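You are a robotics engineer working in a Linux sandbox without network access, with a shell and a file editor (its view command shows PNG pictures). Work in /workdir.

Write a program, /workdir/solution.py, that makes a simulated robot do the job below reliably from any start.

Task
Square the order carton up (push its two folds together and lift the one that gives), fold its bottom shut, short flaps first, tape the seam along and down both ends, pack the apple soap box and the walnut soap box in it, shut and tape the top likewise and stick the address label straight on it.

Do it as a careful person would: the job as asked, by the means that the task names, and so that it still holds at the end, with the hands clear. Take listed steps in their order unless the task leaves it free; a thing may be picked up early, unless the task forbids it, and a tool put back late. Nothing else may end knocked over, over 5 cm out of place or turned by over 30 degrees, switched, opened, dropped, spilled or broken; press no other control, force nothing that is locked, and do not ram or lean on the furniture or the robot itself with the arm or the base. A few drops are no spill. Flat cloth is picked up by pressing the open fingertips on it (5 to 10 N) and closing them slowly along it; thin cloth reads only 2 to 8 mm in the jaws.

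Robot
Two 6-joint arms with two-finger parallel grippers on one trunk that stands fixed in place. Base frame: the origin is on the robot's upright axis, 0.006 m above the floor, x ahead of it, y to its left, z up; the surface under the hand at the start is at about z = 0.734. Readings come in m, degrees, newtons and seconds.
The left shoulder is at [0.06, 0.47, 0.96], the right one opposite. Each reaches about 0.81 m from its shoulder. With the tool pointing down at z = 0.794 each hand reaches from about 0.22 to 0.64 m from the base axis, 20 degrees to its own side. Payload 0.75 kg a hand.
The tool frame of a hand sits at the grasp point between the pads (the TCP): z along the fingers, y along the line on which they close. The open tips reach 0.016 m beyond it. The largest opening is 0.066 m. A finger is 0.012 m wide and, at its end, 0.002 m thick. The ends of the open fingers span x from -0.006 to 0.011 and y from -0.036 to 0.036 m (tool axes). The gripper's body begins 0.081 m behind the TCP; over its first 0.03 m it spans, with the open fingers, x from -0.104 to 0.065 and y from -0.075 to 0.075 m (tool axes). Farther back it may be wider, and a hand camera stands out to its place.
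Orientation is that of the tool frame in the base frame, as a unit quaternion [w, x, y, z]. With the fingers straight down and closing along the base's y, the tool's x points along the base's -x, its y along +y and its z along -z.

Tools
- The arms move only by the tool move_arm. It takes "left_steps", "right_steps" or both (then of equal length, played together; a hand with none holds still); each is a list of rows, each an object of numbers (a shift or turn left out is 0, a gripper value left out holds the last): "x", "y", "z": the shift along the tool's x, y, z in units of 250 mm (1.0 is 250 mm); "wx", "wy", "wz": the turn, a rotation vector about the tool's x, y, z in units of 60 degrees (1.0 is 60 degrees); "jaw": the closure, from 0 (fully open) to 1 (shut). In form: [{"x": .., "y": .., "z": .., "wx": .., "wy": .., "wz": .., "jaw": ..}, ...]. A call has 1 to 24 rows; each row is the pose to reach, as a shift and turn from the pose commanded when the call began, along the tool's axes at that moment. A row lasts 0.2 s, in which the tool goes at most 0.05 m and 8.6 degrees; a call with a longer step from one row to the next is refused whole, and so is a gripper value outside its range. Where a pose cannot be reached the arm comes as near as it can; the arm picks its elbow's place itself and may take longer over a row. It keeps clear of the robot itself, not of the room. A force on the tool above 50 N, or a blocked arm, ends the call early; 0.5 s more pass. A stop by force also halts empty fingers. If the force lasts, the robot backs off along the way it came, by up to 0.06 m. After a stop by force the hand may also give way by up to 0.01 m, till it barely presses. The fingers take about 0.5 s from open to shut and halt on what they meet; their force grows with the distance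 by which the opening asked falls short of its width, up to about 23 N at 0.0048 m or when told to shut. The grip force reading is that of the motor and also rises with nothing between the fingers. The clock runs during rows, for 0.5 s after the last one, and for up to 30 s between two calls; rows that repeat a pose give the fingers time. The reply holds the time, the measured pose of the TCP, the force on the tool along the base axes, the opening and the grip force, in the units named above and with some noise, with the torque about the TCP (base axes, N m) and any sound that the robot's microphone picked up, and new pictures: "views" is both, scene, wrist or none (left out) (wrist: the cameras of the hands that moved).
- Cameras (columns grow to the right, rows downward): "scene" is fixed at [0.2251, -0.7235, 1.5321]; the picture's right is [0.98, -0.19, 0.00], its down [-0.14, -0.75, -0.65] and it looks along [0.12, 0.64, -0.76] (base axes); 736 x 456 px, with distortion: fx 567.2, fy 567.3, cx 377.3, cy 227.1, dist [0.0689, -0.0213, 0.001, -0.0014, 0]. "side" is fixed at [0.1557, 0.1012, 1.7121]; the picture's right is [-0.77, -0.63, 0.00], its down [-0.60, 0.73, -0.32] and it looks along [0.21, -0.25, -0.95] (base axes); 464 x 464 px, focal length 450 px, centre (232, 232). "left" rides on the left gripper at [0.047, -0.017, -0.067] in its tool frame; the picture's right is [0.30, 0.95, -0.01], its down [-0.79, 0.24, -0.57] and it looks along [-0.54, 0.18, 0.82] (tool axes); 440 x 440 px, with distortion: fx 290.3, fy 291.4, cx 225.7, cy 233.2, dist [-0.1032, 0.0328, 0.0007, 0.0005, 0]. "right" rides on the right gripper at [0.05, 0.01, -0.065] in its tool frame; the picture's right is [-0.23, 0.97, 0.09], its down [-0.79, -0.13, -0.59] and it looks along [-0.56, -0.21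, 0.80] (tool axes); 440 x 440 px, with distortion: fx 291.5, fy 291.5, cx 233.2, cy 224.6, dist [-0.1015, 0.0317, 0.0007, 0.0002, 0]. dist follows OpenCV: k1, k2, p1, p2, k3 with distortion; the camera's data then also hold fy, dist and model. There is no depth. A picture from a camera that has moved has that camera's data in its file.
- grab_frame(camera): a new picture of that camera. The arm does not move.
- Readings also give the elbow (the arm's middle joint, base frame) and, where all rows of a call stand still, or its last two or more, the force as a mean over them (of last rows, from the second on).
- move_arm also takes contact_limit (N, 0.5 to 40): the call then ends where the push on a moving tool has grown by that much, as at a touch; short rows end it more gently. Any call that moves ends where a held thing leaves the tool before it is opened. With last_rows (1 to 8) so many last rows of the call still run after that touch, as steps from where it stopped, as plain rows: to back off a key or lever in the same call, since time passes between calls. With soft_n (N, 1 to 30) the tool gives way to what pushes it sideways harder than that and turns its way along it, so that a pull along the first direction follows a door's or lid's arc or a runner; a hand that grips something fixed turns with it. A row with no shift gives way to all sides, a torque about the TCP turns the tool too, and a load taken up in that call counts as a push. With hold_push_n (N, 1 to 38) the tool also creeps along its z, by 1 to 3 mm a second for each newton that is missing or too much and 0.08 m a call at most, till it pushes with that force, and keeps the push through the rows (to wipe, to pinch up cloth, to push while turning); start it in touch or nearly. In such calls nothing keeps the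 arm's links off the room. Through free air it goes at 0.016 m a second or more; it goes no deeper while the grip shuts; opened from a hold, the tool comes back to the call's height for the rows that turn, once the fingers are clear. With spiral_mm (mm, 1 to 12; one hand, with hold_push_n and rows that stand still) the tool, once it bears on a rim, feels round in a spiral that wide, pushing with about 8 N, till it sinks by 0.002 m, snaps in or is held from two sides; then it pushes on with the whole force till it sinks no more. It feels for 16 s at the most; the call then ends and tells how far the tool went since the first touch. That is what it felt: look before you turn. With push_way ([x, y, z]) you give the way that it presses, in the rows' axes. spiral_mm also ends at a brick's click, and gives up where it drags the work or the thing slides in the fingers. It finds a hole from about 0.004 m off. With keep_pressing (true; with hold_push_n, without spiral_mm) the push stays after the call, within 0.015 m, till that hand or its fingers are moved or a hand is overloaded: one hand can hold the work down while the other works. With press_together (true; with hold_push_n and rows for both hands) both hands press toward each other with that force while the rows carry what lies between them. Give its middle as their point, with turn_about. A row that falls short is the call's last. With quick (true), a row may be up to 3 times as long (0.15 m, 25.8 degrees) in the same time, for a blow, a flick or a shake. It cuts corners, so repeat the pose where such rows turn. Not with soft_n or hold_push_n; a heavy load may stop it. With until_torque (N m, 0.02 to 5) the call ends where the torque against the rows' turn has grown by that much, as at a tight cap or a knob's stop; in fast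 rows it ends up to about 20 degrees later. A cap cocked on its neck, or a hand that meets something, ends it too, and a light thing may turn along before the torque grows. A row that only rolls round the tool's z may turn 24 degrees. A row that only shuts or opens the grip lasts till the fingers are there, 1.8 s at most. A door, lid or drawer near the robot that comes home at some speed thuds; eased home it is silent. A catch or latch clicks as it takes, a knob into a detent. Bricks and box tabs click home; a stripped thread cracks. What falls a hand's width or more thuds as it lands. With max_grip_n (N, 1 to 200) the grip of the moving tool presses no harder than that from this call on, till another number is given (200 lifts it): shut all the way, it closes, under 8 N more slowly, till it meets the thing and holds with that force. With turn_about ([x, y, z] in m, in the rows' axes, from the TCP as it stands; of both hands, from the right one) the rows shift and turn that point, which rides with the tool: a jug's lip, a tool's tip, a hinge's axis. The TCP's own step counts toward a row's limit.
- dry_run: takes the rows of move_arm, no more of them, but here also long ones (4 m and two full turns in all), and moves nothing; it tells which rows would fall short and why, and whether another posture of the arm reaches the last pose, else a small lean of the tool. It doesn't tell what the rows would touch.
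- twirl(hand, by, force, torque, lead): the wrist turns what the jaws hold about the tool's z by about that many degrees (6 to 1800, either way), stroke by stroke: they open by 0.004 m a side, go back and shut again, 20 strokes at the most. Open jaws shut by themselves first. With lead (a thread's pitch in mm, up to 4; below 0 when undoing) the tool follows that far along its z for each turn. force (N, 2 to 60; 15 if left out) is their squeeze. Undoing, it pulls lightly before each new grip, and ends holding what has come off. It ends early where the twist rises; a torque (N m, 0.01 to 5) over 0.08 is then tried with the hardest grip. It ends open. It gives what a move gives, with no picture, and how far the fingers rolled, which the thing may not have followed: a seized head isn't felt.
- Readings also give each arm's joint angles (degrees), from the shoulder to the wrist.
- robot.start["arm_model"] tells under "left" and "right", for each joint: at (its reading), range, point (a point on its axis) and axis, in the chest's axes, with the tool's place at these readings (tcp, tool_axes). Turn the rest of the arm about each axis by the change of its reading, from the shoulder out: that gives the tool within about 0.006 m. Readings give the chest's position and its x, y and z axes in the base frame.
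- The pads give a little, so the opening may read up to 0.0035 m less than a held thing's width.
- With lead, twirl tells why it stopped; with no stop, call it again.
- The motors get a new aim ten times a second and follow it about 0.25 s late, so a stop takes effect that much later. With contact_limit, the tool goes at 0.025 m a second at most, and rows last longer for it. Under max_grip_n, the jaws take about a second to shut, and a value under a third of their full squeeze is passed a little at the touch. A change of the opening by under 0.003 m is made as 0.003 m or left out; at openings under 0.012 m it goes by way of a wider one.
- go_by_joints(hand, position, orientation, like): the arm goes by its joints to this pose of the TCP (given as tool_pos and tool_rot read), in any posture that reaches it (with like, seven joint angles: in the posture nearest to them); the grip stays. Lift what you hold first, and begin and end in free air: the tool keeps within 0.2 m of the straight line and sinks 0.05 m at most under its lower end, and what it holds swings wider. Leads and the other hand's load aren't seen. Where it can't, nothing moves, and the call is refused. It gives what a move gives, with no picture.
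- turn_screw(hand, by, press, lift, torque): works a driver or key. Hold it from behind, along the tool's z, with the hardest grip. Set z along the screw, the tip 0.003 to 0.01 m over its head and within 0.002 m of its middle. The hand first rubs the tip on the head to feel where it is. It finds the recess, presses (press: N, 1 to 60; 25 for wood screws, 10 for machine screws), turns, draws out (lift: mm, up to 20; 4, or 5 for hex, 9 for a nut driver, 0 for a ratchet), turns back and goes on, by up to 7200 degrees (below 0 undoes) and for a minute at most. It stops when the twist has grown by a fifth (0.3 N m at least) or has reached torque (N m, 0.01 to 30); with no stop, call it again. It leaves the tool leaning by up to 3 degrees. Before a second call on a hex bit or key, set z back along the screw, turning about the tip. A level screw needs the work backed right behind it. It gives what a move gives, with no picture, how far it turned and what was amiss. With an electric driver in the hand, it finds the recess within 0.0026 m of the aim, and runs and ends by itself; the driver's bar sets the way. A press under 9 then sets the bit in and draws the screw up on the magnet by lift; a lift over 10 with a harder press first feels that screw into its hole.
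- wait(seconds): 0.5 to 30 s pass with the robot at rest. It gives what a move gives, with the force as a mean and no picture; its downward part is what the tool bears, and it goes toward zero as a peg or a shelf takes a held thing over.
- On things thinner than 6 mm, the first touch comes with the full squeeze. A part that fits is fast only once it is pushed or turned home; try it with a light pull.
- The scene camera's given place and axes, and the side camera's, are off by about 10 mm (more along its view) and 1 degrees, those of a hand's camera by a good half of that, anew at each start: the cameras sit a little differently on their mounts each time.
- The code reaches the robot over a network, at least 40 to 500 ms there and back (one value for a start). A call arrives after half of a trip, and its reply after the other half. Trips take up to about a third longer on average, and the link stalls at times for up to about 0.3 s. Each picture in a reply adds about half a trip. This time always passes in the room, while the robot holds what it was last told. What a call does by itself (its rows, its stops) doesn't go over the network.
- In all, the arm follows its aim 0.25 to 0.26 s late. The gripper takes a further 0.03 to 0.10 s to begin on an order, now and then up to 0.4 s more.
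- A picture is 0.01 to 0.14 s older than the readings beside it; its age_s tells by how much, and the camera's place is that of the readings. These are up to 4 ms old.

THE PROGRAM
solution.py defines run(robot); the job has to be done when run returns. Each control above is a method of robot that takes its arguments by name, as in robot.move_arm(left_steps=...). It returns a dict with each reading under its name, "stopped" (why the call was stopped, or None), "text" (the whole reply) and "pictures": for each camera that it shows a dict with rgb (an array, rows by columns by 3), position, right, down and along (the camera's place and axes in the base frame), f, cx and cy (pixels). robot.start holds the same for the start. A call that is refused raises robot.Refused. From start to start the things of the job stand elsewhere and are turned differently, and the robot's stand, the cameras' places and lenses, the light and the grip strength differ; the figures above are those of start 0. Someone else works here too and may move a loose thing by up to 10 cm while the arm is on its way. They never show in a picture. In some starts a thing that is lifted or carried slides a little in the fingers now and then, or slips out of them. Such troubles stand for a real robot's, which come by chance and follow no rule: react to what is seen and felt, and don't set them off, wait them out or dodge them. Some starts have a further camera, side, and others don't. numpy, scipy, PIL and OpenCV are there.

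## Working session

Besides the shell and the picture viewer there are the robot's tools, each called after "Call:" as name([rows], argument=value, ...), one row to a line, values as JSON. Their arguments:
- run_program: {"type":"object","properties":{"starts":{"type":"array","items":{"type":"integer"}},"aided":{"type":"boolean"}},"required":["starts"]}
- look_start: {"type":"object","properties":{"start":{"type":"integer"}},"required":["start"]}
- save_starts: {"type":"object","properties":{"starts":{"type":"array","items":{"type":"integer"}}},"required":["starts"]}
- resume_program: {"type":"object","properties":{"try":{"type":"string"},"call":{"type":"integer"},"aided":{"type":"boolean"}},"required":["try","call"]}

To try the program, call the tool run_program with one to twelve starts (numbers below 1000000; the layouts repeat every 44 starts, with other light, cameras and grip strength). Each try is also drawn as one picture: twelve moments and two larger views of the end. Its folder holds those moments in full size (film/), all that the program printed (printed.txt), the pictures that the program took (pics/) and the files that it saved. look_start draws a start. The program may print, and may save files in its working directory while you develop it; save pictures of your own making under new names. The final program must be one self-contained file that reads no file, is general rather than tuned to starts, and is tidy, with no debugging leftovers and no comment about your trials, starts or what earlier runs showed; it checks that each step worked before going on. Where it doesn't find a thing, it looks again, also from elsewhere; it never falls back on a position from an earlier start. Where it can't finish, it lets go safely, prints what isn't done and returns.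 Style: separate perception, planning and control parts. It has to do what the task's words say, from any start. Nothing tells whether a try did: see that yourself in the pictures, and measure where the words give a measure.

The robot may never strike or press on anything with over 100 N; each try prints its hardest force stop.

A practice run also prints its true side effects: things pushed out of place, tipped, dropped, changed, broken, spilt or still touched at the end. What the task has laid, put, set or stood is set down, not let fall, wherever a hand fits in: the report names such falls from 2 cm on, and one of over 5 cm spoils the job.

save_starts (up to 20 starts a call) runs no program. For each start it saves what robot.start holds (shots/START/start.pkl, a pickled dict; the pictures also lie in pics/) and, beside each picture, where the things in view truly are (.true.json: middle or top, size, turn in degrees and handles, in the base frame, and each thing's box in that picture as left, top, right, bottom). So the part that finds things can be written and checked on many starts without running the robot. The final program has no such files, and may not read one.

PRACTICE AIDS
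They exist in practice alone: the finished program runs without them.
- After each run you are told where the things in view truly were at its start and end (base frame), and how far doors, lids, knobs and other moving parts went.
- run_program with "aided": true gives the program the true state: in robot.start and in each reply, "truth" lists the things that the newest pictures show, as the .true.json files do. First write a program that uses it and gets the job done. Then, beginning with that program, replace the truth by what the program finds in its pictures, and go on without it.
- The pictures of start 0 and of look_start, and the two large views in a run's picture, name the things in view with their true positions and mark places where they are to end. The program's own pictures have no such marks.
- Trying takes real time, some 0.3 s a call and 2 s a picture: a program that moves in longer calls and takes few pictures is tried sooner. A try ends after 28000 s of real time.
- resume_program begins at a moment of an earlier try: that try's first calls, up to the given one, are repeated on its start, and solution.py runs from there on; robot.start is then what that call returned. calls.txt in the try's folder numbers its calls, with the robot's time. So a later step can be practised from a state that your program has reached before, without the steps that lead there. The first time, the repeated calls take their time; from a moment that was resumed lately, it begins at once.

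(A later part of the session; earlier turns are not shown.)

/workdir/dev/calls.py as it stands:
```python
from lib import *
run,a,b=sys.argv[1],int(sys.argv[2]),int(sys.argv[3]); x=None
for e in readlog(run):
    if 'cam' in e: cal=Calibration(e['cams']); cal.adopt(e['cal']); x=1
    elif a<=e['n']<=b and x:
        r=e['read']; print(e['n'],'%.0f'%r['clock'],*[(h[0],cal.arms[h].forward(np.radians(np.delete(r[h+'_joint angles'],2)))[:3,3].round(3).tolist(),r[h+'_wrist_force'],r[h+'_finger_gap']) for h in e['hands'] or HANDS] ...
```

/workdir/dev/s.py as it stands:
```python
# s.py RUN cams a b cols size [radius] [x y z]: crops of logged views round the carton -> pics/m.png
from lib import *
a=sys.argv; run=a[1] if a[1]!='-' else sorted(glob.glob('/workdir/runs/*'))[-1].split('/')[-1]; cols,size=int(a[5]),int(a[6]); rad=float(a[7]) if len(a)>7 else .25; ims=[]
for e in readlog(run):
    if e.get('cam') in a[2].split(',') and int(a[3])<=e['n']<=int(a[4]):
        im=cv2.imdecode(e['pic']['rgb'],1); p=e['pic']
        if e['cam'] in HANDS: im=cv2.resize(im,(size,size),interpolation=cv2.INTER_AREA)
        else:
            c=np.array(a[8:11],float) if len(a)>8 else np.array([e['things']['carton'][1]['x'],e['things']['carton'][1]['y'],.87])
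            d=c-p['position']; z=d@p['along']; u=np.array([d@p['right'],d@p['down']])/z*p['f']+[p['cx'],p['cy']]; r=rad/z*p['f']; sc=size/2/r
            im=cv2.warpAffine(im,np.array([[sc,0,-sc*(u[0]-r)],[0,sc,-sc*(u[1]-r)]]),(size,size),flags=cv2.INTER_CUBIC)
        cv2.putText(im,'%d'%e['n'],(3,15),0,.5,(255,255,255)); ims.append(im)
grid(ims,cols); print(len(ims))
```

```bash
cd /workdir && sed -n 115,212p runs/086_start74/dbg.txt | cut -c1-230; cat dev/s.sh; cat src/40_things.py
```

```text
318 546s flaps [52.5   88.453 57.5   96.161]
318 546s   >>  Kbf=52 fbf=52 lbf=93 lw=91 rbf=93 ('order ca', [0.389, -0.13, 0.863], -40.0, 90)
320 553s CK long5
320 553s take the gun {'lean': 42, 'turn': 0} 0.441
325 561s   see gun {'x': 0.482, 'y': -0.531, 'yaw': -32.8, 'table': 0.738} agr [(0.71, 65), (0.7, 60), (0.57, 123)] res 1.00 err [-2.  4.  2.] 0.2
341 588s held -0.036 0.029 44.332 -0.015 [array([ 0.69, 87.  ]), array([ 0.59, 68.  ]), array([0., 0.])] 1.0
341 588s   true middle [5. 2. 1.]
341 588s hold the flaps down {'along': 0.065, 'aside': 0, 'lean': 25, 'swing': 0, 'roll': 1} 0.401
345 594s   see carton {'x': 0.439, 'y': -0.069, 'yaw': 139.9, 'table': 0.738, 'corner': 91.9, 'flap0': 53.3, 'flap1': 90.9, 'flap2': 55.0, 'flap3': 96.5} agr [(0.53, 159), (0.82, 140), (0.53, 207)] res 0.90 err [3. 1. 0.] -0.1
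353 604s   see carton {'x': 0.435, 'y': -0.069, 'yaw': 141.0, 'table': 0.738, 'corner': 92.0, 'flap0': 90.7, 'flap1': 90.8, 'flap2': 89.7, 'flap3': 89.8} agr [(0.61, 167), (0.79, 120), (0.26, 91)] res 0.92 err [ 1. -0.  0.] 1.0
356 607s !  rip
357 611s !  rip, rip
357 616s   roller 1 [-111.   14.    3.] behind 0.019 pull 1.2
358 617s   roller 1 [-113.   14.    5.] behind 0.021 pull 3.109
359 619s   roller 1 [-35.  25.  -7.] behind -0.056 pull 5.109
360 619s !  snap, rip, rip, rip
360 623s   roller 2 [25. 23. -4.] behind -0.045 pull 5.109
360 623s TROUBLE Trouble("the tape doesn't run off in one piece") ['shut', 'tape', 'roll']
362 623s   >>  Kbf=91 fbf=91 lbf=98 lw=90 rbf=98 ('order ca', [0.387, -0.13, 0.863], -40.0, 90)
363 623s !  rip
368 634s !  snap
378 657s   see carton {'x': 0.439, 'y': -0.068, 'yaw': 140.6, 'table': 0.738, 'corner': 91.6, 'flap0': 90.3, 'flap1': 88.6, 'flap2': 92.0, 'flap3': 87.1} agr [(0.55, 369), (0.55, 223)] res 0.93 err [4. 2. 0.] 0.6
380 657s   see gun {'x': 0.487, 'y': -0.537, 'yaw': -32.6, 'table': 0.738, 'cost': 0.0} agr [(0.78, 124), (0.73, 146)] res 1.00 err [-1.  6.  2.] -0.6
382 657s   see walnut {'x': 0.362, 'y': 0.311, 'yaw': -96.9, 'table': 0.738} agr [(0.78, 74), (0.78, 74)] res 0.75 err [0. 2. 2.] 0.1
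384 657s   see apple {'x': 0.517, 'y': 0.275, 'yaw': -36.8, 'table': 0.738} agr [(0.72, 96), (0.83, 80)] res 0.80 err [-0.  2.  2.] 0.2
386 657s   see feeder {'x': 0.618, 'y': 0.104, 'yaw': -89.1, 'table': 0.738} agr [(0.47, 169), (0.72, 157)] res 0.98 err [-1.  0.  1.] -0.1
386 657s astray []
386 657s CK 5r1
386 657s CK long5
386 657s take the gun {'lean': 42, 'turn': 0} 0.393
390 668s   see gun {'x': 0.487, 'y': -0.537, 'yaw': -35.1, 'table': 0.738, 'cost': 0.0} agr [(0.74, 60), (0.57, 64), (0.57, 123)] res 1.00 err [-1.  6.  2.] -3.1
404 694s held -0.038 0.029 44.844 -0.016 [array([ 0.73, 89.  ]), array([ 0.63, 70.  ]), array([0., 0.])] 1.0
404 694s   true middle [3. 1. 1.]
404 694s hold the flaps down {'along': 0.065, 'aside': 0, 'lean': 25, 'swing': 0, 'roll': 1} 0.385
408 700s   see carton {'x': 0.438, 'y': -0.069, 'yaw': 140.2, 'table': 0.738, 'corner': 91.4, 'flap0': 91.2, 'flap1': 93.0, 'flap2': 87.8, 'flap3': 92.3} agr [(0.59, 170), (0.67, 128), (0.49, 130)] res 0.92 err [2. 2. 0.] 0.2
416 709s   see carton {'x': 0.44, 'y': -0.073, 'yaw': 139.0, 'table': 0.738, 'corner': 94.5, 'flap0': 93.7, 'flap1': 88.5, 'flap2': 88.5, 'flap3': 88.8} agr [(0.52, 170), (0.65, 118), (0.25, 96)] res 0.91 err [ 3. -1.  0.] -1.0
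421 714s !  rip
422 718s !  rip, rip
422 723s   roller 1 [-80.  18.  -4.] behind -0.012 pull 1.2
423 723s !  rip, rip, rip
423 727s   roller 2 [-15.  21.   1.] behind -0.005 pull 1.2
426 727s   >>  Kbf=91 fbf=91 lbf=98 lw=90 rbf=98 ('order ca', [0.391, -0.135, 0.863], -40.0, 90)
430 737s !  rip, rip, rip, rip
431 746s   roller 3 [136. -10.   2.] behind -0.009 pull 1.2
432 746s !  rip, rip
432 750s   roller 4 [130. -50.   6.] behind 0.002 pull 1.2
433 750s !  snap
435 758s CK 6
435 758s ===== 6 put the tape gun back
449 788s   see gun {'x': 0.492, 'y': -0.54, 'yaw': -35.7, 'table': 0.738, 'cost': 0.0} agr [(0.74, 126), (0.7, 143)] res 1.00 err [-2.  7.  2.] 0.3
449 788s CK 7
449 788s ===== 7 turn the carton over
449 788s move the carton {'styles': {'left': (np.int64(180), 12, 12), 'right': (np.int64(-30), -52, -12)}} 2.378
455 803s   see carton {'x': 0.441, 'y': -0.071, 'yaw': 139.8, 'table': 0.738, 'corner': 92.6, 'flap0': 90.0, 'flap1': 90.0, 'flap2': 90.0, 'flap3': 90.0, 'taped': 1.0} agr [(0.65, 120), (0.7, 161), (0.25, 53), (0.32, 59)] res 0.83
460 811s   spread 0.006
461 812s   spread 0.006
462 816s   spread 0.002
463 817s   spread 0.001
468 819s   see carton {'x': 0.414, 'y': -0.053, 'yaw': 101.3, 'table': 0.738, 'corner': 91.5, 'flap0': 90.0, 'flap1': 90.0, 'flap2': 90.0, 'flap3': 90.0, 'taped': 1.0} agr [(0.61, 130), (0.53, 162), (0.28, 54), (0.49, 75)] res 0.6
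468 819s move the carton {'styles': {'left': (320, -9, 9), 'right': (0, -9, 9)}, 'height': 0.21, 'turn': -180} 1.949
475 835s   see carton {'x': 0.413, 'y': -0.053, 'yaw': 101.7, 'table': 0.738, 'corner': 91.0, 'flap0': 90.0, 'flap1': 90.0, 'flap2': 90.0, 'flap3': 90.0, 'taped': 1.0} agr [(0.66, 142), (0.63, 162), (0.47, 42), (0.48, 32)] res 0.6
480 844s   spread 0.004
481 845s   spread 0.004
484 859s   spread 0.002
485 864s   spread 0.002
490 867s   see carton {'x': 0.395, 'y': -0.019, 'yaw': 107.7, 'table': 0.738, 'below': 90.0, 'corner': 89.7, 'flap0': 0.9, 'flap1': 0.8, 'flap2': -0.2, 'flap3': -0.1} agr [(0.66, 176), (0.7, 209), (0.42, 62), (0.42, 59)] res 0.52 
490 867s CK 8
490 867s ===== 8 pack the apple soap box
492 874s take the apple {'end': 180} 0.302
496 879s   see apple {'x': 0.518, 'y': 0.274, 'yaw': -37.1, 'table': 0.738} agr [(0.41, 79), (0.0, 0), (0.78, 38)] res 0.68 err [1. 1. 2.] -0.1
506 890s reach into the carton {'hand': 'left', 'slot': -1, 'side': 1, 'tilt': 6, 'entry': 15} 1.861
507 890s ! stopped in row 5 (left hand): the held thing left the tool; the commanded pose is now the measured one 
507 893s TROUBLE Trouble('stopped in row 5 (left hand): the held thing left the tool; the commanded pose is now the measured one') ['pack', 'reach', 'approach', 'go', 'travel', 'follow', 'send']
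509 893s   >>  Kbf=91 fbf=91 lbf=96 lw=90 rbf=96 ('order ca', [0.468, 0.002, 0.789], -72.0, 90)
515 901s   see carton {'x': 0.397, 'y': -0.015, 'yaw': 107.7, 'table': 0.738, 'below': 90.0, 'corner': 89.4, 'flap0': 1.1, 'flap1': 2.5, 'flap2': -0.4, 'flap3': -1.0} agr [(0.67, 336), (0.67, 216)] res 0.86 err [2. 5. 1.] -0.3
517 901s   see gun {'x': 0.492, 'y': -0.54, 'yaw': -35.7, 'table': 0.738, 'cost': 0.0} agr [(0.75, 126), (0.72, 143)] res 1.00 err [-2.  7.  2.] 0.3
519 907s   packed walnut 0.0
521 907s   see walnut {'x': 0.363, 'y': 0.316, 'yaw': -96.5, 'table': 0.738} agr [(0.35, 48), (0.0, 0)] res 0.31 err [1. 7. 2.] 0.5
521 907s   see walnut {'x': 0.256, 'y': 0.361, 'yaw': -87.0, 'table': 0.738} agr [(0.56, 74), (0.0, 0)] res 0.00 err [-106.   52.    2.] 10.0
525 911s   see walnut {'x': 0.362, 'y': 0.31, 'yaw': -97.0, 'table': 0.738} agr [(0.96, 52), (0.47, 74), (0.8, 74)] res 0.67 err [-0.  1.  2.] 0.0
527 915s   packed apple 108.9
529 915s   see feeder {'x': 0.617, 'y': 0.102, 'yaw': -88.9, 'table': 0.738} agr [(0.56, 169), (0.51, 157)] res 1.00 err [-2. -2.  1.] 0.1
529 915s astray []
531 922s CK 8r1
531 922s CK 9
531 922s ===== 9 pack the walnut soap box
531 922s take the walnut {'end': 180} 0.265
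535 925s   see walnut {'x': 0.362, 'y': 0.309, 'yaw': -97.2, 'table': 0.738} agr [(0.37, 62), (0.0, 0), (0.79, 37)] res 0.28 err [ 0. -0.  2.] -0.2
535 925s   see walnut {'x': 0.362, 'y': 0.309, 'yaw': -97.2, 'table': 0.738} agr [(0.37, 62), (0.0, 0), (0.79, 37)] res 0.28 err [ 0. -0.  2.] -0.2
539 929s   see walnut {'x': 0.362, 'y': 0.31, 'yaw': -97.0, 'table': 0.738} agr [(0.96, 52), (0.46, 74), (0.8, 58)] res 0.63 err [-0.  1.  2.] -0.0
549 942s reach into the carton {'hand': 'left', 'slot': 1, 'side': 1, 'tilt': 6, 'entry': 0} 1.594
553 951s   see carton {'x': 0.396, 'y': -0.015, 'yaw': 107.9, 'table': 0.738, 'below': 90.0, 'corner': 89.6, 'flap0': 1.6, 'flap1': 3.4, 'flap2': -0.9, 'flap3': -2.6} agr [(0.63, 307), (0.73, 78)] res 0.86 err [2. 7. 1.] -0.1
558 961s    l [0.428 0.025 0.797] err [ 2. -1.  5.] 1deg F [0.3, -1.1, 2.2] gap 0.054
561 961s   >>  Kbf=91 fbf=91 lbf=95 lw=90 rbf=96 ('order ca', [0.468, 0.002, 0.789], -72.0, 90)
565 971s   packed walnut 15.69
565 971s CK 10
565 971s ===== 10 fold the top's short flaps
565 971s fold the flaps {'styles': {'left': (-1, 20, 0), 'right': (1, 20, 0)}} 2.311
#!/bin/bash
cd /workdir/dev && python s.py "$@"


# ======================================================================================
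# Perception: models of the things
# ======================================================================================

class Thing:
    """A thing on the table: x, y and yaw tell where, table how high the table is."""

    local_outline, local_solids, tint, cost = None, None, None, 0.0

    def __init__(self, x, y, yaw, table):
        self.x, self.y, self.yaw, self.table = x, y, yaw, table

    def changed(self, **values):
        other = copy.copy(self)
        vars(other).update(values)
        return other

    @property
    def place(self):
        return np.array([self.x, self.y, self.table])

    @property
    def T(self):
        return pose(self.place, spin(2, np.radians(self.yaw)))

    def moved(self, by, turn=0.0):
        return self.changed(x=self.x + by[0], y=self.y + by[1], yaw=self.yaw + turn)

    def outline(self):
        return self.local_outline.at(self.T)

    def solids(self):
        return self.local_solids.at(self.T)

    def patches(self):
        """Points at which the thing shows its tint."""
        solids = self.solids()
        return np.concatenate([Boxes(solids.T, solids.half * part).corners() for part in (0.85, 0.65)]).reshape(-1, 3)


LENGTH, WIDTH, HEIGHT, FLAP, CARD = 0.22, 0.15, 0.101, 0.075, 0.004
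SHORT, LONG = (1, 3), (0, 2)
HINGES = np.array([HEIGHT / 2, HEIGHT / 2 - CARD] * 2)
WALLS = np.array([LENGTH, WIDTH] * 2)
PANELS = np.array([(w / 2, CARD / 2, h) for w, h in zip(WALLS, HINGES)] + [(w / 2 - 0.003, CARD / 2, FLAP / 2) for w in WALLS] * 2)


class Carton(Thing):
    """The carton, standing. Its own x runs along the seam and its z up.

    Walls 0 to 3 face -y, +x, +y and -x. corner is the angle between walls (90 when square), flap0 to flap3 tell how
    far the upper flaps are folded in, and below how far the lower ones are (0, or 90 when shut).
    """

    tint = (-0.36, -0.08), (-0.62, -0.16), (3.9, 9)
    edges = [Outline.box(half, 0.0105) for half in PANELS]
    local_outline = Outline.joined(edges)
    panel_of = np.repeat(np.arange(12), [len(e.points) for e in edges])
    corner, below, flap0, flap1, flap2, flap3, taped = 90.0, 0.0, 0.0, 0.0, 0.0, 0.0, False

    def folded(self, flaps=SHORT + LONG, angle=90.0):
        return self.changed(**{f"flap{k}": angle for k in flaps})

    @property
    def flaps(self):
        return np.array([self.flap0, self.flap1, self.flap2, self.flap3])

    @property
    def middle(self):
        """The frame in the middle of the four walls."""
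        return self.T @ pose((HEIGHT / 2 + (CARD / 2 if self.below else FLAP)) * UP)

    def walls(self):
        """Frames in the middle of the walls, with y inward."""
        side, turned = WIDTH / 2 * heading(self.corner), np.radians([0, self.corner, 180, 180 + self.corner])
        return self.middle @ pose([-side, LENGTH / 2 * X, side, -LENGTH / 2 * X], spin(2, turned)) @ pose(-CARD / 2 * Y)

    def hinges(self):
        """Frames in the middle of the upper flaps' creases, with x along them and y inward."""
        return self.walls() @ pose(np.outer(HINGES, UP))

    def solids(self):
        walls = self.walls()
        upper = walls @ pose(np.outer(HINGES, UP), spin(0, -np.radians(self.flaps))) @ pose(FLAP / 2 * UP)
        lower = walls @ pose(np.outer(-HINGES, UP), spin(0, np.radians(self.below))) @ pose(-FLAP / 2 * UP)
        return Boxes(np.concatenate([walls, upper, lower]), PANELS)

    def outline(self):
        """The panels' edges; where one panel runs on flat into the next, the edge faces nowhere."""
        T, local = self.solids().T[self.panel_of], self.local_outline
        R = np.swapaxes(T[:, :3, :3], 1, 2)
        rim, wall, level = local.faces.sum(1), self.panel_of % 4, self.panel_of // 4
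        bend = np.where((level == 1) & (rim[:, 2] == 1) & self.taped, 0, 90.0)
        bend = np.where(rim[:, 2] == np.choose(level, [1, -1, 9]), abs(self.flaps[wall]), bend)
        bend = np.where(rim[:, 2] == np.choose(level, [-1, 9, 1]), self.below, bend)
        bend = np.where((level == 0) & (rim[:, 0] == (-1) ** wall), self.corner, bend)
        return Outline((local.points[:, None] @ R)[:, 0] + T[:, :3, 3], (local.along[:, None] @ R)[:, 0],
                       local.faces @ R * (bend > 20)[:, None, None])


class LyingCarton(Carton):
    """The carton lying on wall 0, flat or opened up. x and y tell where that wall's middle is, and yaw points to the
    fold that lifts. Its "upper" flaps are the bottom's."""

    corner = 2.0
    size, hold = (LENGTH + WIDTH, HEIGHT + 2 * FLAP, 0.011), (WIDTH / 2, 0, 0)  # while it is flat

    @property
    def middle(self):
        return self.T @ pose(CARD * UP, spin(0, np.pi / 2)) @ pose(WIDTH / 2 * heading(self.corner))


class Unexplored(Thing):
    """The space that things may fill, as long as they have not been found."""

    local_solids = Boxes.spanning((0.2, 1, -1, 1, 0, 0.09), (0.6, 1, -0.7, 0.4, 0, 0.29))


class Soap(Thing):
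    """A soap box; size is its extent along its own x and y and upward."""

    tints = {"apple": ((-0.07, 0.35), (-1.0, -0.3), (3.9, 9)), "walnut": ((-0.42, -0.14), (0.17, 0.6), (3.5, 9))}
    size = (0.08, 0.054, 0.03)
    hold, drag = (0, 0, 0.015), 0.0  # where the fingertips take it to put it aside, and what pull that needs
    breadth, gap, squeeze, weight = 0.054, OPEN, 12, 1.0  # between the fingers, shut and open; in newtons

    def solids(self):
        return Boxes((self.T @ pose(self.size[2] / 2 * UP))[None], np.array([self.size]) / 2)

    def outline(self):
        box = self.solids()
        return Outline.box(box.half[0], 0.005).at(box.T[0])


class Feeder(Thing):
    """The label feeder; the label sticks out along its -y."""

    tint = (-0.16, 0.12), (-0.12, 0.16), (0, 9)
    top, label_front = 0.0755, -0.083
    local_solids = Boxes.spanning((-0.0595, 0.0595, -0.049, 0.058, 0, 0.073), (-0.038, 0.038, -0.083, -0.049, 0.0735, 0.075))
    local_outline = Outline.joined([Outline.box(local_solids.half[0], 0.007).at(local_solids.T[0]), Outline.polygon(
        [(-0.038, -0.083, 0.0755), (0.038, -0.083, 0.0755), (0.038, 0.031, 0.0755), (-0.038, 0.031, 0.0755)], 0.006)])

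    def patches(self):
        """On its grey top and the white label."""
        return apply(self.T, [(x, y, self.top) for x in spread(0.05, 0.025) for y in spread(0.04, 0.02)])


class Label(Thing):
    """The address label. table is the height of its middle; it slopes down along its y, and droops to one side."""

    tint = (-0.14, 0.1), (-0.15, 0.12), (4.9, 9)
    length, slope, droop = 0.114, 0.0, 0.0
    local_solids = Boxes.spanning((-0.038, 0.038, -0.057, 0.057, -0.001, -0.0002))
    local_outline = Outline.polygon([(-0.038, -0.057, 0), (0.038, -0.057, 0), (0.038, 0.057, 0), (-0.038, 0.057, 0)], 0.004)

    @property
    def T(self):
        return super().T @ pose(R=rotation(X, -self.slope) @ rotation(Y, self.droop))


class Leaflet(Thing):
    """The instruction sheet, which leans back along its y."""

    tint = (-0.12, 0.1), (-0.15, 0.12), (4.9, 9)
    sheet = pose((0, -0.0965, 0), spin(0, np.radians(62.5)))
    local_solids = Boxes.spanning((-0.21, 0.21, 0, 0.297, -0.004, 0)).at(sheet)
    local_outline = Outline.polygon([(-0.21, 0, 0), (0.21, 0, 0), (0.21, 0.297, 0), (-0.21, 0.297, 0)], 0.012).at(sheet)


class Gun(Thing):
    """The tape gun, lying on its side plate. Its x runs from the handle's end to the roller."""

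    tint = (-3, -0.7), (-0.9, 0.3), (0, 9)
    roll, roller = np.array([(0.0393, 0.0104, 0.029), (0.141, -0.049, 0.029)])
    hold, drag = (-0.05, -0.0173, 0.018), 3.0
    breadth, gap, squeeze, weight = 0.022, 0.05, 200, 3.5
    handle = Boxes.spanning((-0.152, -0.022, -0.0285, -0.0061, 0.015, 0.041))
    local_solids = (Boxes(pose(roll - 0.003 * UP, spin(2, np.radians([0, 60, 120]))), np.array([(0.047, 0.027, 0.025)] * 3))
                    + handle + Boxes.spanning((0.11, 0.152, -0.06, -0.022, 0, 0.053)))
    local_outline = Outline.joined([Outline.circle(roll + 0.0235 * UP, 0.0535, 40), Outline.circle(roll + 0.0245 * UP, 0.0371, 36),
                                    Outline.circle(roll + 0.028 * UP, 0.0138, 10), Outline.circle(roller + 0.027 * UP, 0.0125, 10),
                                    Outline.box(handle.half[0], 0.006).at(handle.T[0])])

    def patches(self):
        """On the red handle and the red hub."""
        return Outline.joined([Outline.line((-0.145, -0.0175, 0.035), (-0.05, -0.0175, 0.035), 8),
                               Outline.circle(self.roll + 0.025 * UP, 0.022, 8)]).at(self.T).points


class HeldGun(Gun):
    """The tape gun in the hand. The tool holds its handle at x and aside, y above the side plate, leaning back by yaw."""

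    tool, aside = np.eye(4), -0.0173

    def __init__(self, yaw):
        self.x, self.y, self.yaw = -0.038, 0.029, yaw

    @property
    def grip(self):
        return pose((self.x, self.aside, self.y), axes(leaning(-X, self.yaw), -Y))

    @property
    def T(self):
        return self.tool @ inverse(self.grip)
```

```bash
cd /workdir && cat src/30_vision.py src/50_perception.py
```

```text
# ======================================================================================
# Perception: pictures, and fitting the outlines of known things to their edges
# ======================================================================================

DIRECTIONS = 12  # edges are sorted into so many directions


class Outline:
    """Points on the edges of a thing, with the edge's direction and the normals of the two faces that meet there."""

    def __init__(self, points, along, faces):
        self.points = np.asarray(points, float)
        self.along = np.broadcast_to(along, self.points.shape)
        self.faces = np.broadcast_to(faces, (len(self.points), 2, 3))

    @classmethod
    def line(cls, a, b, count, faces=(UP, UP)):
        a, b = np.asarray(a, float), np.asarray(b, float)
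        return cls(a + np.outer((np.arange(count) + 0.5) / count, b - a), unit(b - a), faces)

    @classmethod
    def circle(cls, centre, radius, count, start=0, stop=360):
        turns = spin(2, np.radians(start + (stop - start) * (np.arange(count) + 0.5) / count))
        return cls(centre + radius * turns[..., 0], turns[..., 1], (UP, UP))

    @classmethod
    def polygon(cls, corners, spacing, face=UP):
        corners = np.asarray(corners, float)
        return cls.joined([cls.line(a, b, int(np.linalg.norm(b - a) / spacing + 0.53), (face, face))
                           for a, b in zip(corners, np.roll(corners, -1, 0))])

    @classmethod
    def box(cls, half, spacing):
        lines, E = [], np.eye(3)
        for i, j, k in ((0, 1, 2), (1, 2, 0), (2, 0, 1)):
            for s, t in ((1, 1), (1, -1), (-1, 1), (-1, -1)):
                middle = (s * E[j] + t * E[k]) * half
                lines.append(cls.line(middle - E[i] * half, middle + E[i] * half, int(2 * half[i] / spacing), (s * E[j], t * E[k])))
        return cls.joined(lines)

    @classmethod
    def joined(cls, parts):
        return cls(*(np.concatenate([getattr(p, name) for p in parts]) for name in ("points", "along", "faces")))

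    def at(self, T):
        return Outline(apply(T, self.points), self.along @ T[:3, :3].T, self.faces @ T[:3, :3].T)

    def __getitem__(self, which):
        return Outline(self.points[which], self.along[which], self.faces[which])


def hidden(points, eye, solids):
    """Which points lie behind one of the boxes."""
    R, centre = solids.T[:, :3, :3], solids.T[:, None, :3, 3]
    start, ray = (eye - centre) @ R, (points - eye) @ R + 1e-12
    half = np.maximum(solids.half[:, None] - 0.0004, 1e-4) * np.sign(ray)
    enter, leave = ((-half - start) / ray).max(2), ((half - start) / ray).min(2)
    return ((enter < leave) & (enter < 1) & (leave > 0)).any(0)


class View:
    """An undistorted picture with its camera. T is where the camera truly is, as far as known."""

    def __init__(self, name, picture, joints, gaps):
        self.name, self.picture, self.joints, self.gaps = name, picture, joints, gaps
        self.focal = np.array([picture["f"], picture.get("fy", picture["f"])], float)
        self.centre = np.array([picture["cx"], picture["cy"]], float)
        R = Rotation.from_matrix(np.column_stack([picture["right"], picture["down"], picture["along"]])).as_matrix()
        self.given = self.T = pose(picture["position"], R)
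        rgb = np.ascontiguousarray(picture["rgb"], np.uint8)
        self.size = np.array(rgb.shape[1::-1])
        K = np.array([[self.focal[0], 0, self.centre[0]], [0, self.focal[1], self.centre[1]], [0, 0, 1]])
        source = cv2.initUndistortRectifyMap(K, np.asarray(picture.get("dist", np.zeros(5)), float), None, K,
                                             rgb.shape[1::-1], cv2.CV_32FC2)[0]
        self.rgb = cv2.remap(rgb, source, None, cv2.INTER_CUBIC, borderMode=cv2.BORDER_REPLICATE)
        self.inside = ndimage.binary_erosion(((source >= 0) & (source <= self.size - 1)).all(2), iterations=3)
        self.clear = self.inside
        self.tone = np.log(cv2.GaussianBlur(self.rgb.astype(np.float32), (0, 0), 0.7) + 30)
        self.slopes = [cv2.Scharr(self.tone, -1, dx, 1 - dx, scale=1 / 32) for dx in (1, 0)]
        self._distances, self._tints = None, {}

    @property
    def eye(self):
        return self.T[:3, 3]

    def pixels(self, seen):
        return self.centre + self.focal * seen[..., :2] / np.maximum(seen[..., 2:], 1e-4)

    def project(self, points):
        return self.pixels((points - self.eye) @ self.T[:3, :3])

    def on_level(self, pixels, z):
        """Where the rays through these pixels meet the level plane at height z."""
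        flat = (np.asarray(pixels, float) - self.centre) / self.focal
        rays = flat @ self.T[:3, :2].T + self.T[:3, 2]
        return self.eye + rays * (z - self.eye[2]) / np.minimum(rays[..., 2:], -1e-3)

    def index(self, pixels):
        whole = np.clip(pixels + 0.5, 0, self.size - 1).astype(int)
        return whole[..., 1], whole[..., 0]

    def cover(self, hulls):
        """Leave out the parts of the picture that these convex bodies (given by their corners) fill."""
        covered = np.zeros(self.inside.shape, np.uint8)
        for corners in (hulls - self.eye) @ self.T[:3, :3]:
            front, behind = corners[corners[:, 2] > 0.01], corners[corners[:, 2] <= 0.01]
            cuts = [a + (b - a) * (a[2] - 0.01) / (a[2] - b[2]) for a in front for b in behind]
            if len(front):
                cv2.fillConvexPoly(covered, cv2.convexHull(self.pixels(np.vstack([front, *cuts])).astype(np.int32)), 1)
        self.clear = self.inside & (covered == 0)

    def sees(self, outline, solids):
        sight = unit(self.eye - outline.points)
        facing = ((outline.faces * sight[:, None]).sum(2) > 0.08).any(1)
        return facing & ~hidden(outline.points, self.eye, solids) & (abs((sight * outline.along).sum(1)) < 0.95)

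    def normals(self, outline):
        """Where an outline's points are in the picture, and the directions across it."""
        at = self.project(outline.points)
        return at, unit(self.project(outline.points + 1e-4 * outline.along) - at + 1e-12) @ [[0, 1], [-1, 0]]

    @property
    def distances(self):
        """For faint and for strong edges of each direction: how far each pixel is from one."""
        if self._distances is None:
            dx, dy = self.slopes
            angle = 0.5 * np.arctan2(2 * cv2.blur((dx * dy).sum(2), (3, 3)), cv2.blur((dx * dx - dy * dy).sum(2), (3, 3)))
            grain = np.median(np.hypot(dx, dy).max(2))
            self._distances = np.empty((2, DIRECTIONS) + angle.shape, np.float16)
            for k, least in enumerate((max(0.018, 2.5 * grain), max(0.05, 5 * grain))):
                edges = cv2.Canny((dx * 4000).astype(np.int16), (dy * 4000).astype(np.int16),
                                  float(3000 * least), float(5000 * least), L2gradient=True) > 0
                for d in range(DIRECTIONS):
                    alike = edges & (abs(np.sin(angle - d * np.pi / DIRECTIONS)) < 0.27)
                    self._distances[k, d] = np.minimum(cv2.distanceTransform((~alike).astype(np.uint8), cv2.DIST_L2, 3), 99)
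        return self._distances

    def support(self, at, normals, reach):
        """How well an edge within reach (pixels) bears out each point, from 0 to 1, and whether it is in sight."""
        rows, columns = self.index(at)
        direction = np.round(np.arctan2(normals[..., 1], normals[..., 0]) * DIRECTIONS / np.pi).astype(int) % DIRECTIONS
        off = self.distances[:, direction, rows, columns].astype(np.float32) / reach
        clear = self.clear[rows, columns]
        return np.maximum(1 - off * off, 0).mean(0) * clear, clear

    def likeness(self, points, tint):
        """How well the colour at each point fits the tint, from 0 to 1, and whether it is in sight.

        A tint gives ranges for log(green / red), log(blue / green) and log(green).
        """
        if tint not in self._tints:
            red, green, blue = np.log(cv2.GaussianBlur(self.rgb.astype(np.float32), (0, 0), 1) + 15).transpose(2, 0, 1)
            beyond = [np.maximum(low - value, value - high) for value, (low, high) in zip((green - red, blue - green, green), tint)]
            self._tints[tint] = np.clip(0.8 - np.max(beyond, 0) / 0.12, 0, 1).astype(np.float16)
        at = self.index(self.project(points))
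        return self._tints[tint][at] * self.clear[at], self.clear[at]

    def sample(self, image, at):
        values = cv2.remap(image, np.clip(at, -9, 9999).reshape(len(at), -1, 2).astype(np.float32), None, cv2.INTER_LINEAR)
        return values.reshape(at.shape[:-1] + image.shape[2:])

    def match(self, at, normals, reach):
        """For each point, the likeliest edge on its normal: where it is, and a weight."""
        offsets = np.arange(-np.ceil(2 * reach) - 1, np.ceil(2 * reach) + 2)
        probe = at[:, None] + offsets[:, None] * normals[:, None]
        aside = normals[:, None, ::-1] * [1.2, -1.2]
        dx, dy = (sum(self.sample(slope, probe + k * aside) for k in (-1, 0, 1)) / 3 for slope in self.slopes)
        nx, ny = normals.T[:, :, None, None]
        across = np.sqrt(((dx * nx + dy * ny) ** 2).mean(2))
        strength = np.maximum(across - 1.5 * np.sqrt(((dx * ny - dy * nx) ** 2).mean(2)), 0)[:, 1:-1]
        before, here, after = across[:, :-2], across[:, 1:-1], across[:, 2:]
        place = offsets[1:-1] + 0.5 * (after - before) / np.maximum(2 * here - before - after, 1e-6)
        weight = (here >= before) * (here > after) * strength ** 2 / (strength ** 2 + 0.03 ** 2)
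        best = np.arange(len(at)), (weight * np.exp(-0.5 * (place / reach) ** 2)).argmax(1)
        found = at + np.clip(place[best], -99, 99)[:, None] * normals
        return found, weight[best] * self.clear[self.index(at)] * ~claimed(at, normals, found)


def claimed(at, normals, found):
    """Which found edges lie clearly nearer to another, parallel line of the outline than to the one that sought them."""
    tangents = normals[:, ::-1] * [1, -1]
    across = abs(found @ normals.T - (at * normals).sum(1))
    along = abs(found @ tangents.T - (at * tangents).sum(1))
    return ((abs(normals @ normals.T) > 0.98) & (along < 7) & (across < np.diag(across)[:, None] - 0.6)).any(1)


def settle(arrange, x, views, reaches, steady=0.25):
    """Fit parameters to the edges in the views, by Gauss-Newton steps with fresh matches and a narrowing search.

    x is scaled so that its prior is a unit normal distribution. arrange(x) gives an outline, the boxes that may hide
    it and the pose of each view's camera. Each camera may besides be turned a little, by about steady degrees.
    """
    turns = np.zeros((len(views), 3))

    def seen(x):
        outline, solids, cameras = arrange(x)
        return outline, solids, np.array(cameras) @ pose(R=Rotation.from_rotvec(np.radians(steady) * turns).as_matrix())

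    for reach in reaches:
        outline, solids, cameras = seen(x)
        nudged = [seen(x + nudge) for nudge in 1e-4 * np.eye(len(x))]
        normal, gradient = np.eye(len(x) + turns.size), np.concatenate([x, turns.ravel()])
        for k, view in enumerate(views):
            view.T = cameras[k]
            shown = np.nonzero(view.sees(outline, solids) & view.clear[view.index(view.project(outline.points))])[0]
            if not len(shown):
                continue
            at, normals = view.normals(outline[shown])
            found, weight = view.match(at, normals, reach)
            local = (outline.points[shown] - view.eye) @ view.T[:3, :3]
            moved = [(o.points[shown] - T[k, :3, 3]) @ T[k, :3, :3] for o, _, T in nudged]
            moved += [local - 1e-4 * np.radians(steady) * np.cross(axis, local) for axis in np.eye(3)]
            J = ((view.pixels(np.array(moved)) - at) * normals).sum(2) / 1e-4
            miss = ((at - found) * normals).sum(1)
            weight = weight / (1 + (miss / (0.8 * reach)) ** 2) ** 2
            columns = np.r_[:len(x), len(x) + 3 * k:len(x) + 3 * k + 3]
            normal[np.ix_(columns, columns)] += (J * weight) @ J.T
            gradient[columns] += J @ (weight * miss)
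        step = np.linalg.solve(normal, gradient)
        x, turns = x - step[:len(x)], turns - step[len(x):].reshape(-1, 3)
    for view, camera in zip(views, arrange(x)[2]):
        view.T = camera
    return x


# ======================================================================================
# Perception: finding things, and calibrating arms and cameras on them
# ======================================================================================

CHANCE = 0.35  # the support that an outline gets from edges that have nothing to do with it


def spread(half, step):
    count = int(half / step + 0.5)
    return np.arange(-count, count + 1) * step


def agreement(thing, views, reach=2.0, part=slice(None)):
    """How well the views bear the thing's outline out (0 to 1), and how many of its points are in sight."""
    outline, solids, support, count = thing.outline()[part], thing.solids(), 0.0, 0
    for view in views:
        borne, clear = view.support(*view.normals(outline[view.sees(outline, solids)]), reach)
        support, count = support + borne.sum(), count + clear.sum()
    return support / max(count, 1), count


def evidence(thing, views, reach=2.0, part=slice(None)):
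    share, count = agreement(thing, views, reach, part)
    return (share - 0.2) * count


def resemblance(thing, views):
    """How much of the thing shows its tint in the views, from 0 to 1."""
    alike, clear = np.sum([view.likeness(thing.patches(), thing.tint) for view in views], (0, 2))
    return alike / max(clear, 1)


def scan(variants, views, half, step, keep=4):
    """Slide each variant of a thing over the table, half (x, y) to either side; gives the best distinct finds."""
    everywhere = np.stack(np.meshgrid(spread(half[0], step), spread(half[1], step), [0.0]), -1).reshape(-1, 1, 3)
    finds = []
    for thing in variants:
        outline, solids, patches = thing.outline(), thing.solids(), thing.patches()
        colour = 0
        for view in views:
            alike, clear = view.likeness(patches[::len(patches) // 40 + 1] + everywhere, thing.tint)
            colour = colour + (alike - CHANCE * clear).mean(1)
        likely = np.argsort(-colour)[:400]
        shifts, score = everywhere[likely], 0.6 * colour[likely]
        for view in views:
            shown = outline[view.sees(outline, solids)]
            shown = shown[::len(shown.points) // 130 + 1]
            points = (shown.points + shifts).astype(np.float32)
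            at = view.project(points)
            normals = (view.project(points + 1e-3 * shown.along) - at)[..., ::-1] * [-1, 1]
            support, clear = view.support(at, normals, 1.5 + step * view.focal[0] / np.linalg.norm(view.eye - thing.place))
            score += (support - CHANCE * clear).sum(1) / max(len(shown.points), 1)
        for _ in range(keep):
            shift = shifts[score.argmax(), 0]
            finds.append((score.max(), thing.moved(shift)))
            score[np.linalg.norm(shifts[:, 0] - shift, axis=1) < 1.5 * step] = -9
    best = []
    for _, thing in sorted(finds, key=lambda find: -find[0]):
        if len(best) < keep and all(apart(thing, other) > 1.3 * step for other in best):
            best.append(thing)
    return best


def apart(thing, other):
    """How far two states of a thing are from each other, at the most."""
    return np.linalg.norm(thing.solids().corners() - other.solids().corners(), axis=-1).max()


def refine(thing, views, reaches=(5, 3, 2, 1.3, 1), **doubts):
    """Fit the thing's place, and further values that are named with their doubt, to the views."""
    doubts = {"x": 0.01, "y": 0.01, "yaw": 5, **doubts}
    cameras = [view.T for view in views]

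    def moved(x):
        return thing.changed(**{name: getattr(thing, name) + doubt * step for (name, doubt), step in zip(doubts.items(), x)})

    return moved(settle(lambda x: (moved(x).outline(), moved(x).solids(), cameras), np.zeros(len(doubts)), views, reaches))


def locate(variants, views, half, step, keep=4, **doubts):
    """The best fit, starting from what a scan finds and from the middle variant."""
    return max((refine(thing, views, **doubts) for thing in [variants[len(variants) // 2], *scan(variants, views, half, step, keep)]),
               key=lambda thing: evidence(thing, views) * (0.2 + resemblance(thing, views)))


def turned(thing, half, step):
    return [thing.changed(yaw=thing.yaw + by) for by in spread(half, step)]


def follow(thing, views, wide, flaps_known=False):
    """Find a thing again close to where it is expected (0), in a wide area round that (1), or lying any way in a wider one (2)."""
    half, step, turns = ((0.02, 0.005, (6, 3)), (0.14, 0.009, (42, 6)), (0.3, 0.009, (90 if isinstance(thing, Carton) else 176, 8)))[wide]
    if isinstance(thing, Soap) and wide:
        turns = 84, 12
    if not isinstance(thing, Carton) or thing.corner < 5 and wide < 2:
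        return locate(turned(thing, *turns), views, (half, half), step, 3)
    corners = [thing.corner] if thing.taped or thing.below else np.arange(2, 125, 11.0) if wide else np.maximum(thing.corner + spread(12, 6), 2)
    variants = [variant.changed(corner=corner) for variant in turned(thing, *turns) for corner in corners]
    found = locate(variants, views, (half, half), step, 3, corner=5, **{f"flap{k}": 4 for k in range(4) if not thing.taped})
    if flaps_known or thing.taped or isinstance(thing, LyingCarton) or convincing(found, views) and not wide:
        return found
    return follow(with_flaps_found(found, LONG + SHORT, views), views, 0, True)


def with_flaps_found(carton, flaps, views):
    """The carton with these flaps at the angles that the views show, whatever was expected."""
    for k in flaps:
        carton = max((carton.folded([k], angle) for angle in np.arange(-10.0, 125, 2.5)),
                     key=lambda other: evidence(other, views) - 0.1 * abs(other.flaps - carton.flaps).sum())
    return carton


def convincing(thing, views, tinted=0.3):
    share, count = agreement(thing, views)
    return share > 0.47 and count > 35 and resemblance(thing, views) >= tinted


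def table_edge(things, views):
    """The table's near edge, as a frame whose x points onto the table: the line at which the table's colour begins."""
    solids, table = sum((thing.solids() for thing in things), Boxes()).grown(0.006), things[0].table
    xs, ys, best = np.arange(0.12, 0.45, 0.005), np.arange(-0.55, 0.38, 0.015), (-1, None)
    points = np.stack(np.meshgrid(xs, ys, [table]), -1).reshape(-1, 3)
    seen, alike = 0, 0
    for view in views:
        at = view.index(view.project(points))
        shown, hue = view.clear[at] & ~hidden(points, view.eye, solids), view.tone[at] @ [1, -1, 0]
        usual = hue[shown & (points[:, 0] > 0.36)]
        if len(usual) > 50:
            seen, alike = seen + shown, alike + shown * (hue > 0.6 * np.median(usual))
    wood = ((alike > 0.7 * seen) | hidden(points, points.mean(0) + 9 * UP, solids)).reshape(len(ys), len(xs))
    for turn in spread(12, 1):
        profile = np.mean([np.interp(xs - y * sin(turn), xs, row) for y, row in zip(ys, wood)], 0)
        rise = ndimage.gaussian_filter1d(profile, 2, order=1)
        if rise.max() > best[0]:
            best = rise.max(), pose((xs[rise.argmax()], 0, table), rotation(UP, turn))
    return best[1]


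class Calibration:
    """What the readings get wrong: each arm's base and joint zeros, and how each camera sits."""

    ARM = np.r_[[0.006] * 3, [0.008] * 3, np.radians([1.2, 1, 1, 4, 2.5, 4])]
    HAND_CAMERA = np.r_[[0.0006] * 3, 0.008, 0.008, 0.004]  # turning about the fingertips
    FIXED_CAMERA = np.r_[0.008, 0.008, 0.015, [0.015] * 3]

    def __init__(self, cameras):
        self.cameras = list(cameras)
        self.arms = {hand: Arm(hand) for hand in HANDS}
        self.seats = dict.fromkeys(HANDS, np.eye(4))
        self.adopt(np.zeros(24 + 6 * len(self.cameras)))

    def adopt(self, x):
        self.x = x
        for arm, errors in zip(self.arms.values(), x[:24].reshape(2, 12) * self.ARM):
            arm.base, arm.offsets = pose(arm.shoulder) @ untwist(errors[:6]), errors[6:]
        doubts = [self.HAND_CAMERA if name in HANDS else self.FIXED_CAMERA for name in self.cameras]
        self.mounts = dict(zip(self.cameras, untwist(x[24:].reshape(-1, 6) * doubts)))
        for hand, seat in self.seats.items():
            self.mounts[hand] = seat @ pose(0.097 * UP) @ self.mounts[hand] @ pose(-0.097 * UP)

    def true_poses(self, views):
        poses = np.array([view.given @ self.mounts[view.name] for view in views])
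        for hand, arm in self.arms.items():
            own = [k for k, view in enumerate(views) if view.name == hand]
            if own:
                q = np.array([views[k].joints[hand] for k in own])
                poses[own] = arm.forward(q) @ inverse(Arm(hand).forward(q)) @ poses[own]
        return poses

    def prepare(self, view, margin=0.008):
        """Put a view's camera where it truly is, and leave the robot out of its picture."""
        view.T = self.true_poses([view])[0]
        hulls = [STAND.grown(margin - 0.004).corners()]
        for hand, arm in self.arms.items():
            q, gap = view.joints[hand], view.gaps[hand]
            own = hand == view.name
            hulls.append(apply(arm.forward(q), finger_wedges(gap)) if own else arm.boxes(q, gap).grown(margin).corners())
        view.cover(np.concatenate(hulls))
        return view

    def improve(self, things, views, reaches, steady=0.15):
        """Fit the errors, the table's height and the places of the things to the views, all together."""
        count = len(self.x)

        def moved(x):
            steps = x[count + 1:].reshape(-1, 3) * (0.03, 0.03, 5)
            return [thing.changed(x=thing.x + dx, y=thing.y + dy, yaw=thing.yaw + turn, table=things[0].table + 0.03 * x[count])
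                    for thing, (dx, dy, turn) in zip(things, steps)]

        def arrange(x):
            self.adopt(x[:count])
            now = moved(x)
            return Outline.joined([thing.outline() for thing in now]), sum((thing.solids() for thing in now), Boxes()), self.true_poses(views)

        return moved(settle(arrange, np.r_[self.x, np.zeros(1 + 3 * len(things))], views, reaches, steady))

    def begin(self, carton, views, mounts):
        """A first calibration, on the flat carton. Gives where that lies."""
        self.seats = {hand: seat_of(mounts[hand], [view for view in views if view.name == hand]) for hand in HANDS}
        self.adopt(0 * self.x)
        for margin, span in ((0.025, 11), (0.015, 7), (0.01, 3)):
            carton = self.rough(carton, [self.prepare(view, margin) for view in views], span)
        return self.improve([carton], [self.prepare(view) for view in views], (4, 3, 2, 1.5, 1, 1))[0]

    def rough(self, carton, views, span):
        """Fit each view's camera to the flat carton on its own, and the errors to those poses."""
        poses = [pose_over(carton, view, span if view.name in HANDS else 3) for view in views]
        weights = np.array([np.clip(evidence(carton, [view]) / 30, 0, 1) for view in views])
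        marks = carton.outline().points[::40]

        def sights(cameras):
            return (marks - cameras[:, None, :3, 3]) @ cameras[:, :3, :3]

        wanted = sights(np.array(poses))

        def misfit(x):
            self.adopt(x[4:])
            cameras = pose(x[:3] * 0.02) @ about(carton.place, UP, x[3] * 2) @ self.true_poses(views)
            off = (sights(cameras) - wanted).reshape(len(views), -1) / (0.004 * np.sqrt(len(marks)))
            size = (off * off).sum(1, keepdims=True) + 1e-9
            return np.r_[x, (2 * weights[:, None] * off * np.sqrt(6 * np.log1p(size / 6) / size)).ravel()]

        x = least_squares(misfit, np.zeros(4 + len(self.x))).x
        self.adopt(x[4:])
        place = carton.place - x[:3] * 0.02
        return carton.changed(x=place[0], y=place[1], table=place[2], yaw=carton.yaw - x[3] * 2)


FINGER_EDGES = Outline.joined([Outline.line(*np.multiply(ends, (1, side, 1)) / 1000, count, (-UP, -UP)) for side in (1, -1) for *ends, count in (
    ((-13.6, 35.9, -15.6), (-2.3, 32.8, 16), 14), ((-2.3, 32.8, 16), (8, 32.9, 16.3), 6), ((7.4, 34.7, 16.2), (12.2, 45.4, -8.1), 14))])


def seat_of(mount, views):
    """How a hand's camera is off its stated mount. The open fingers tell, which alone stand still in its pictures."""
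    view = View("", dict(views[0].picture, rgb=np.mean([view.picture["rgb"] for view in views], 0)), None, None)
    view.T = mount
    shifts = np.array(list(product(spread(0.014, 0.002), spread(0.014, 0.002), spread(0.021, 0.003))))
    seen = apply(inverse(mount), FINGER_EDGES.points) - shifts[:, None]
    start = pose(shifts[view.support(view.pixels(seen), view.normals(FINGER_EDGES)[1], 7)[0].sum(1).argmax()])
    settle(lambda x: (FINGER_EDGES, HAND_BOXES[:1], [mount @ start @ untwist(x * 0.008)]), np.zeros(6), [view], (6, 4, 3, 2, 1.3, 1), 0.01)
    return inverse(mount) @ view.T


def pose_over(thing, view, span):
    """Find a camera's pose from a thing in its picture, though it may be turned by so many degrees."""
    outline, solids = thing.outline(), thing.solids()
    shown = outline[view.sees(outline, solids)][::3]
    turns = np.stack(np.meshgrid(spread(span, 1), spread(span, 1), spread(span, 2.5)), -1).reshape(-1, 3)
    turns = Rotation.from_rotvec(np.radians(turns)).as_matrix()
    support, clear = view.support(view.pixels((shown.points - view.eye) @ view.T[:3, :3] @ turns), view.normals(shown)[1], 7)
    start = view.T @ pose(R=turns[(support - CHANCE * clear).sum(1).argmax()])
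    settle(lambda x: (outline, solids, [start @ untwist(x * np.repeat([0.006, 0.03], 3))]), np.zeros(6), [view], (6, 4, 3, 2, 1.3, 1))
    return view.T
```

```bash
cd /workdir && cat dev/s.py | head -50; python dev/calls.py 086_start74 496 510 | cut -c1-260; dev/s.sh 086_start74 left 515 566 4 400
```

```text
# s.py RUN cams a b cols size [radius] [x y z]: crops of logged views round the carton -> pics/m.png
from lib import *
a=sys.argv; run=a[1] if a[1]!='-' else sorted(glob.glob('/workdir/runs/*'))[-1].split('/')[-1]; cols,size=int(a[5]),int(a[6]); rad=float(a[7]) if len(a)>7 else .25; ims=[]
for e in readlog(run):
    if e.get('cam') in a[2].split(',') and int(a[3])<=e['n']<=int(a[4]):
        im=cv2.imdecode(e['pic']['rgb'],1); p=e['pic']
        if e['cam'] in HANDS: im=cv2.resize(im,(size,size),interpolation=cv2.INTER_AREA)
        else:
            c=np.array(a[8:11],float) if len(a)>8 else np.array([e['things']['carton'][1]['x'],e['things']['carton'][1]['y'],.87])
            d=c-p['position']; z=d@p['along']; u=np.array([d@p['right'],d@p['down']])/z*p['f']+[p['cx'],p['cy']]; r=rad/z*p['f']; sc=size/2/r
            im=cv2.warpAffine(im,np.array([[sc,0,-sc*(u[0]-r)],[0,sc,-sc*(u[1]-r)]]),(size,size),flags=cv2.INTER_CUBIC)
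        cv2.putText(im,'%d'%e['n'],(3,15),0,.5,(255,255,255)); ims.append(im)
grid(ims,cols); print(len(ims))
497 880 ('l', [0.537, 0.256, 0.816], [-6.9, 3.5, 1.2], 0.0656) 
498 881 ('l', [0.539, 0.261, 0.815], [-5.9, 1.3, 1.8], 0.0656) 
499 882 ('l', [0.538, 0.261, 0.815], [-5.3, 1.4, 1.1], 0.0656) 
500 883 ('l', [0.538, 0.26, 0.815], [-4.7, 1.4, 1.2], 0.0656) 
501 885 ('l', [0.537, 0.26, 0.765], [0.4, -0.2, 2.6], 0.0656) 
502 888 ('l', [0.536, 0.259, 0.762], [0.2, -0.4, 1.2], 0.0536) 
503 890 ('l', [0.537, 0.26, 0.813], [1.8, -0.7, -6.0], 0.0536) 
507 893 ('l', [0.571, 0.215, 0.901], [4.0, -1.8, 0.3], 0.0328) stopped in row 5 (left hand): the held thing left the tool; 
510 895 ('l', [0.575, 0.215, 0.916], [2.0, -0.9, -2.3], 0.0) ('r', [0.223, -0.553, 1.009], [-1.1, -0.1, -1.1], 0.0556) 
8
```

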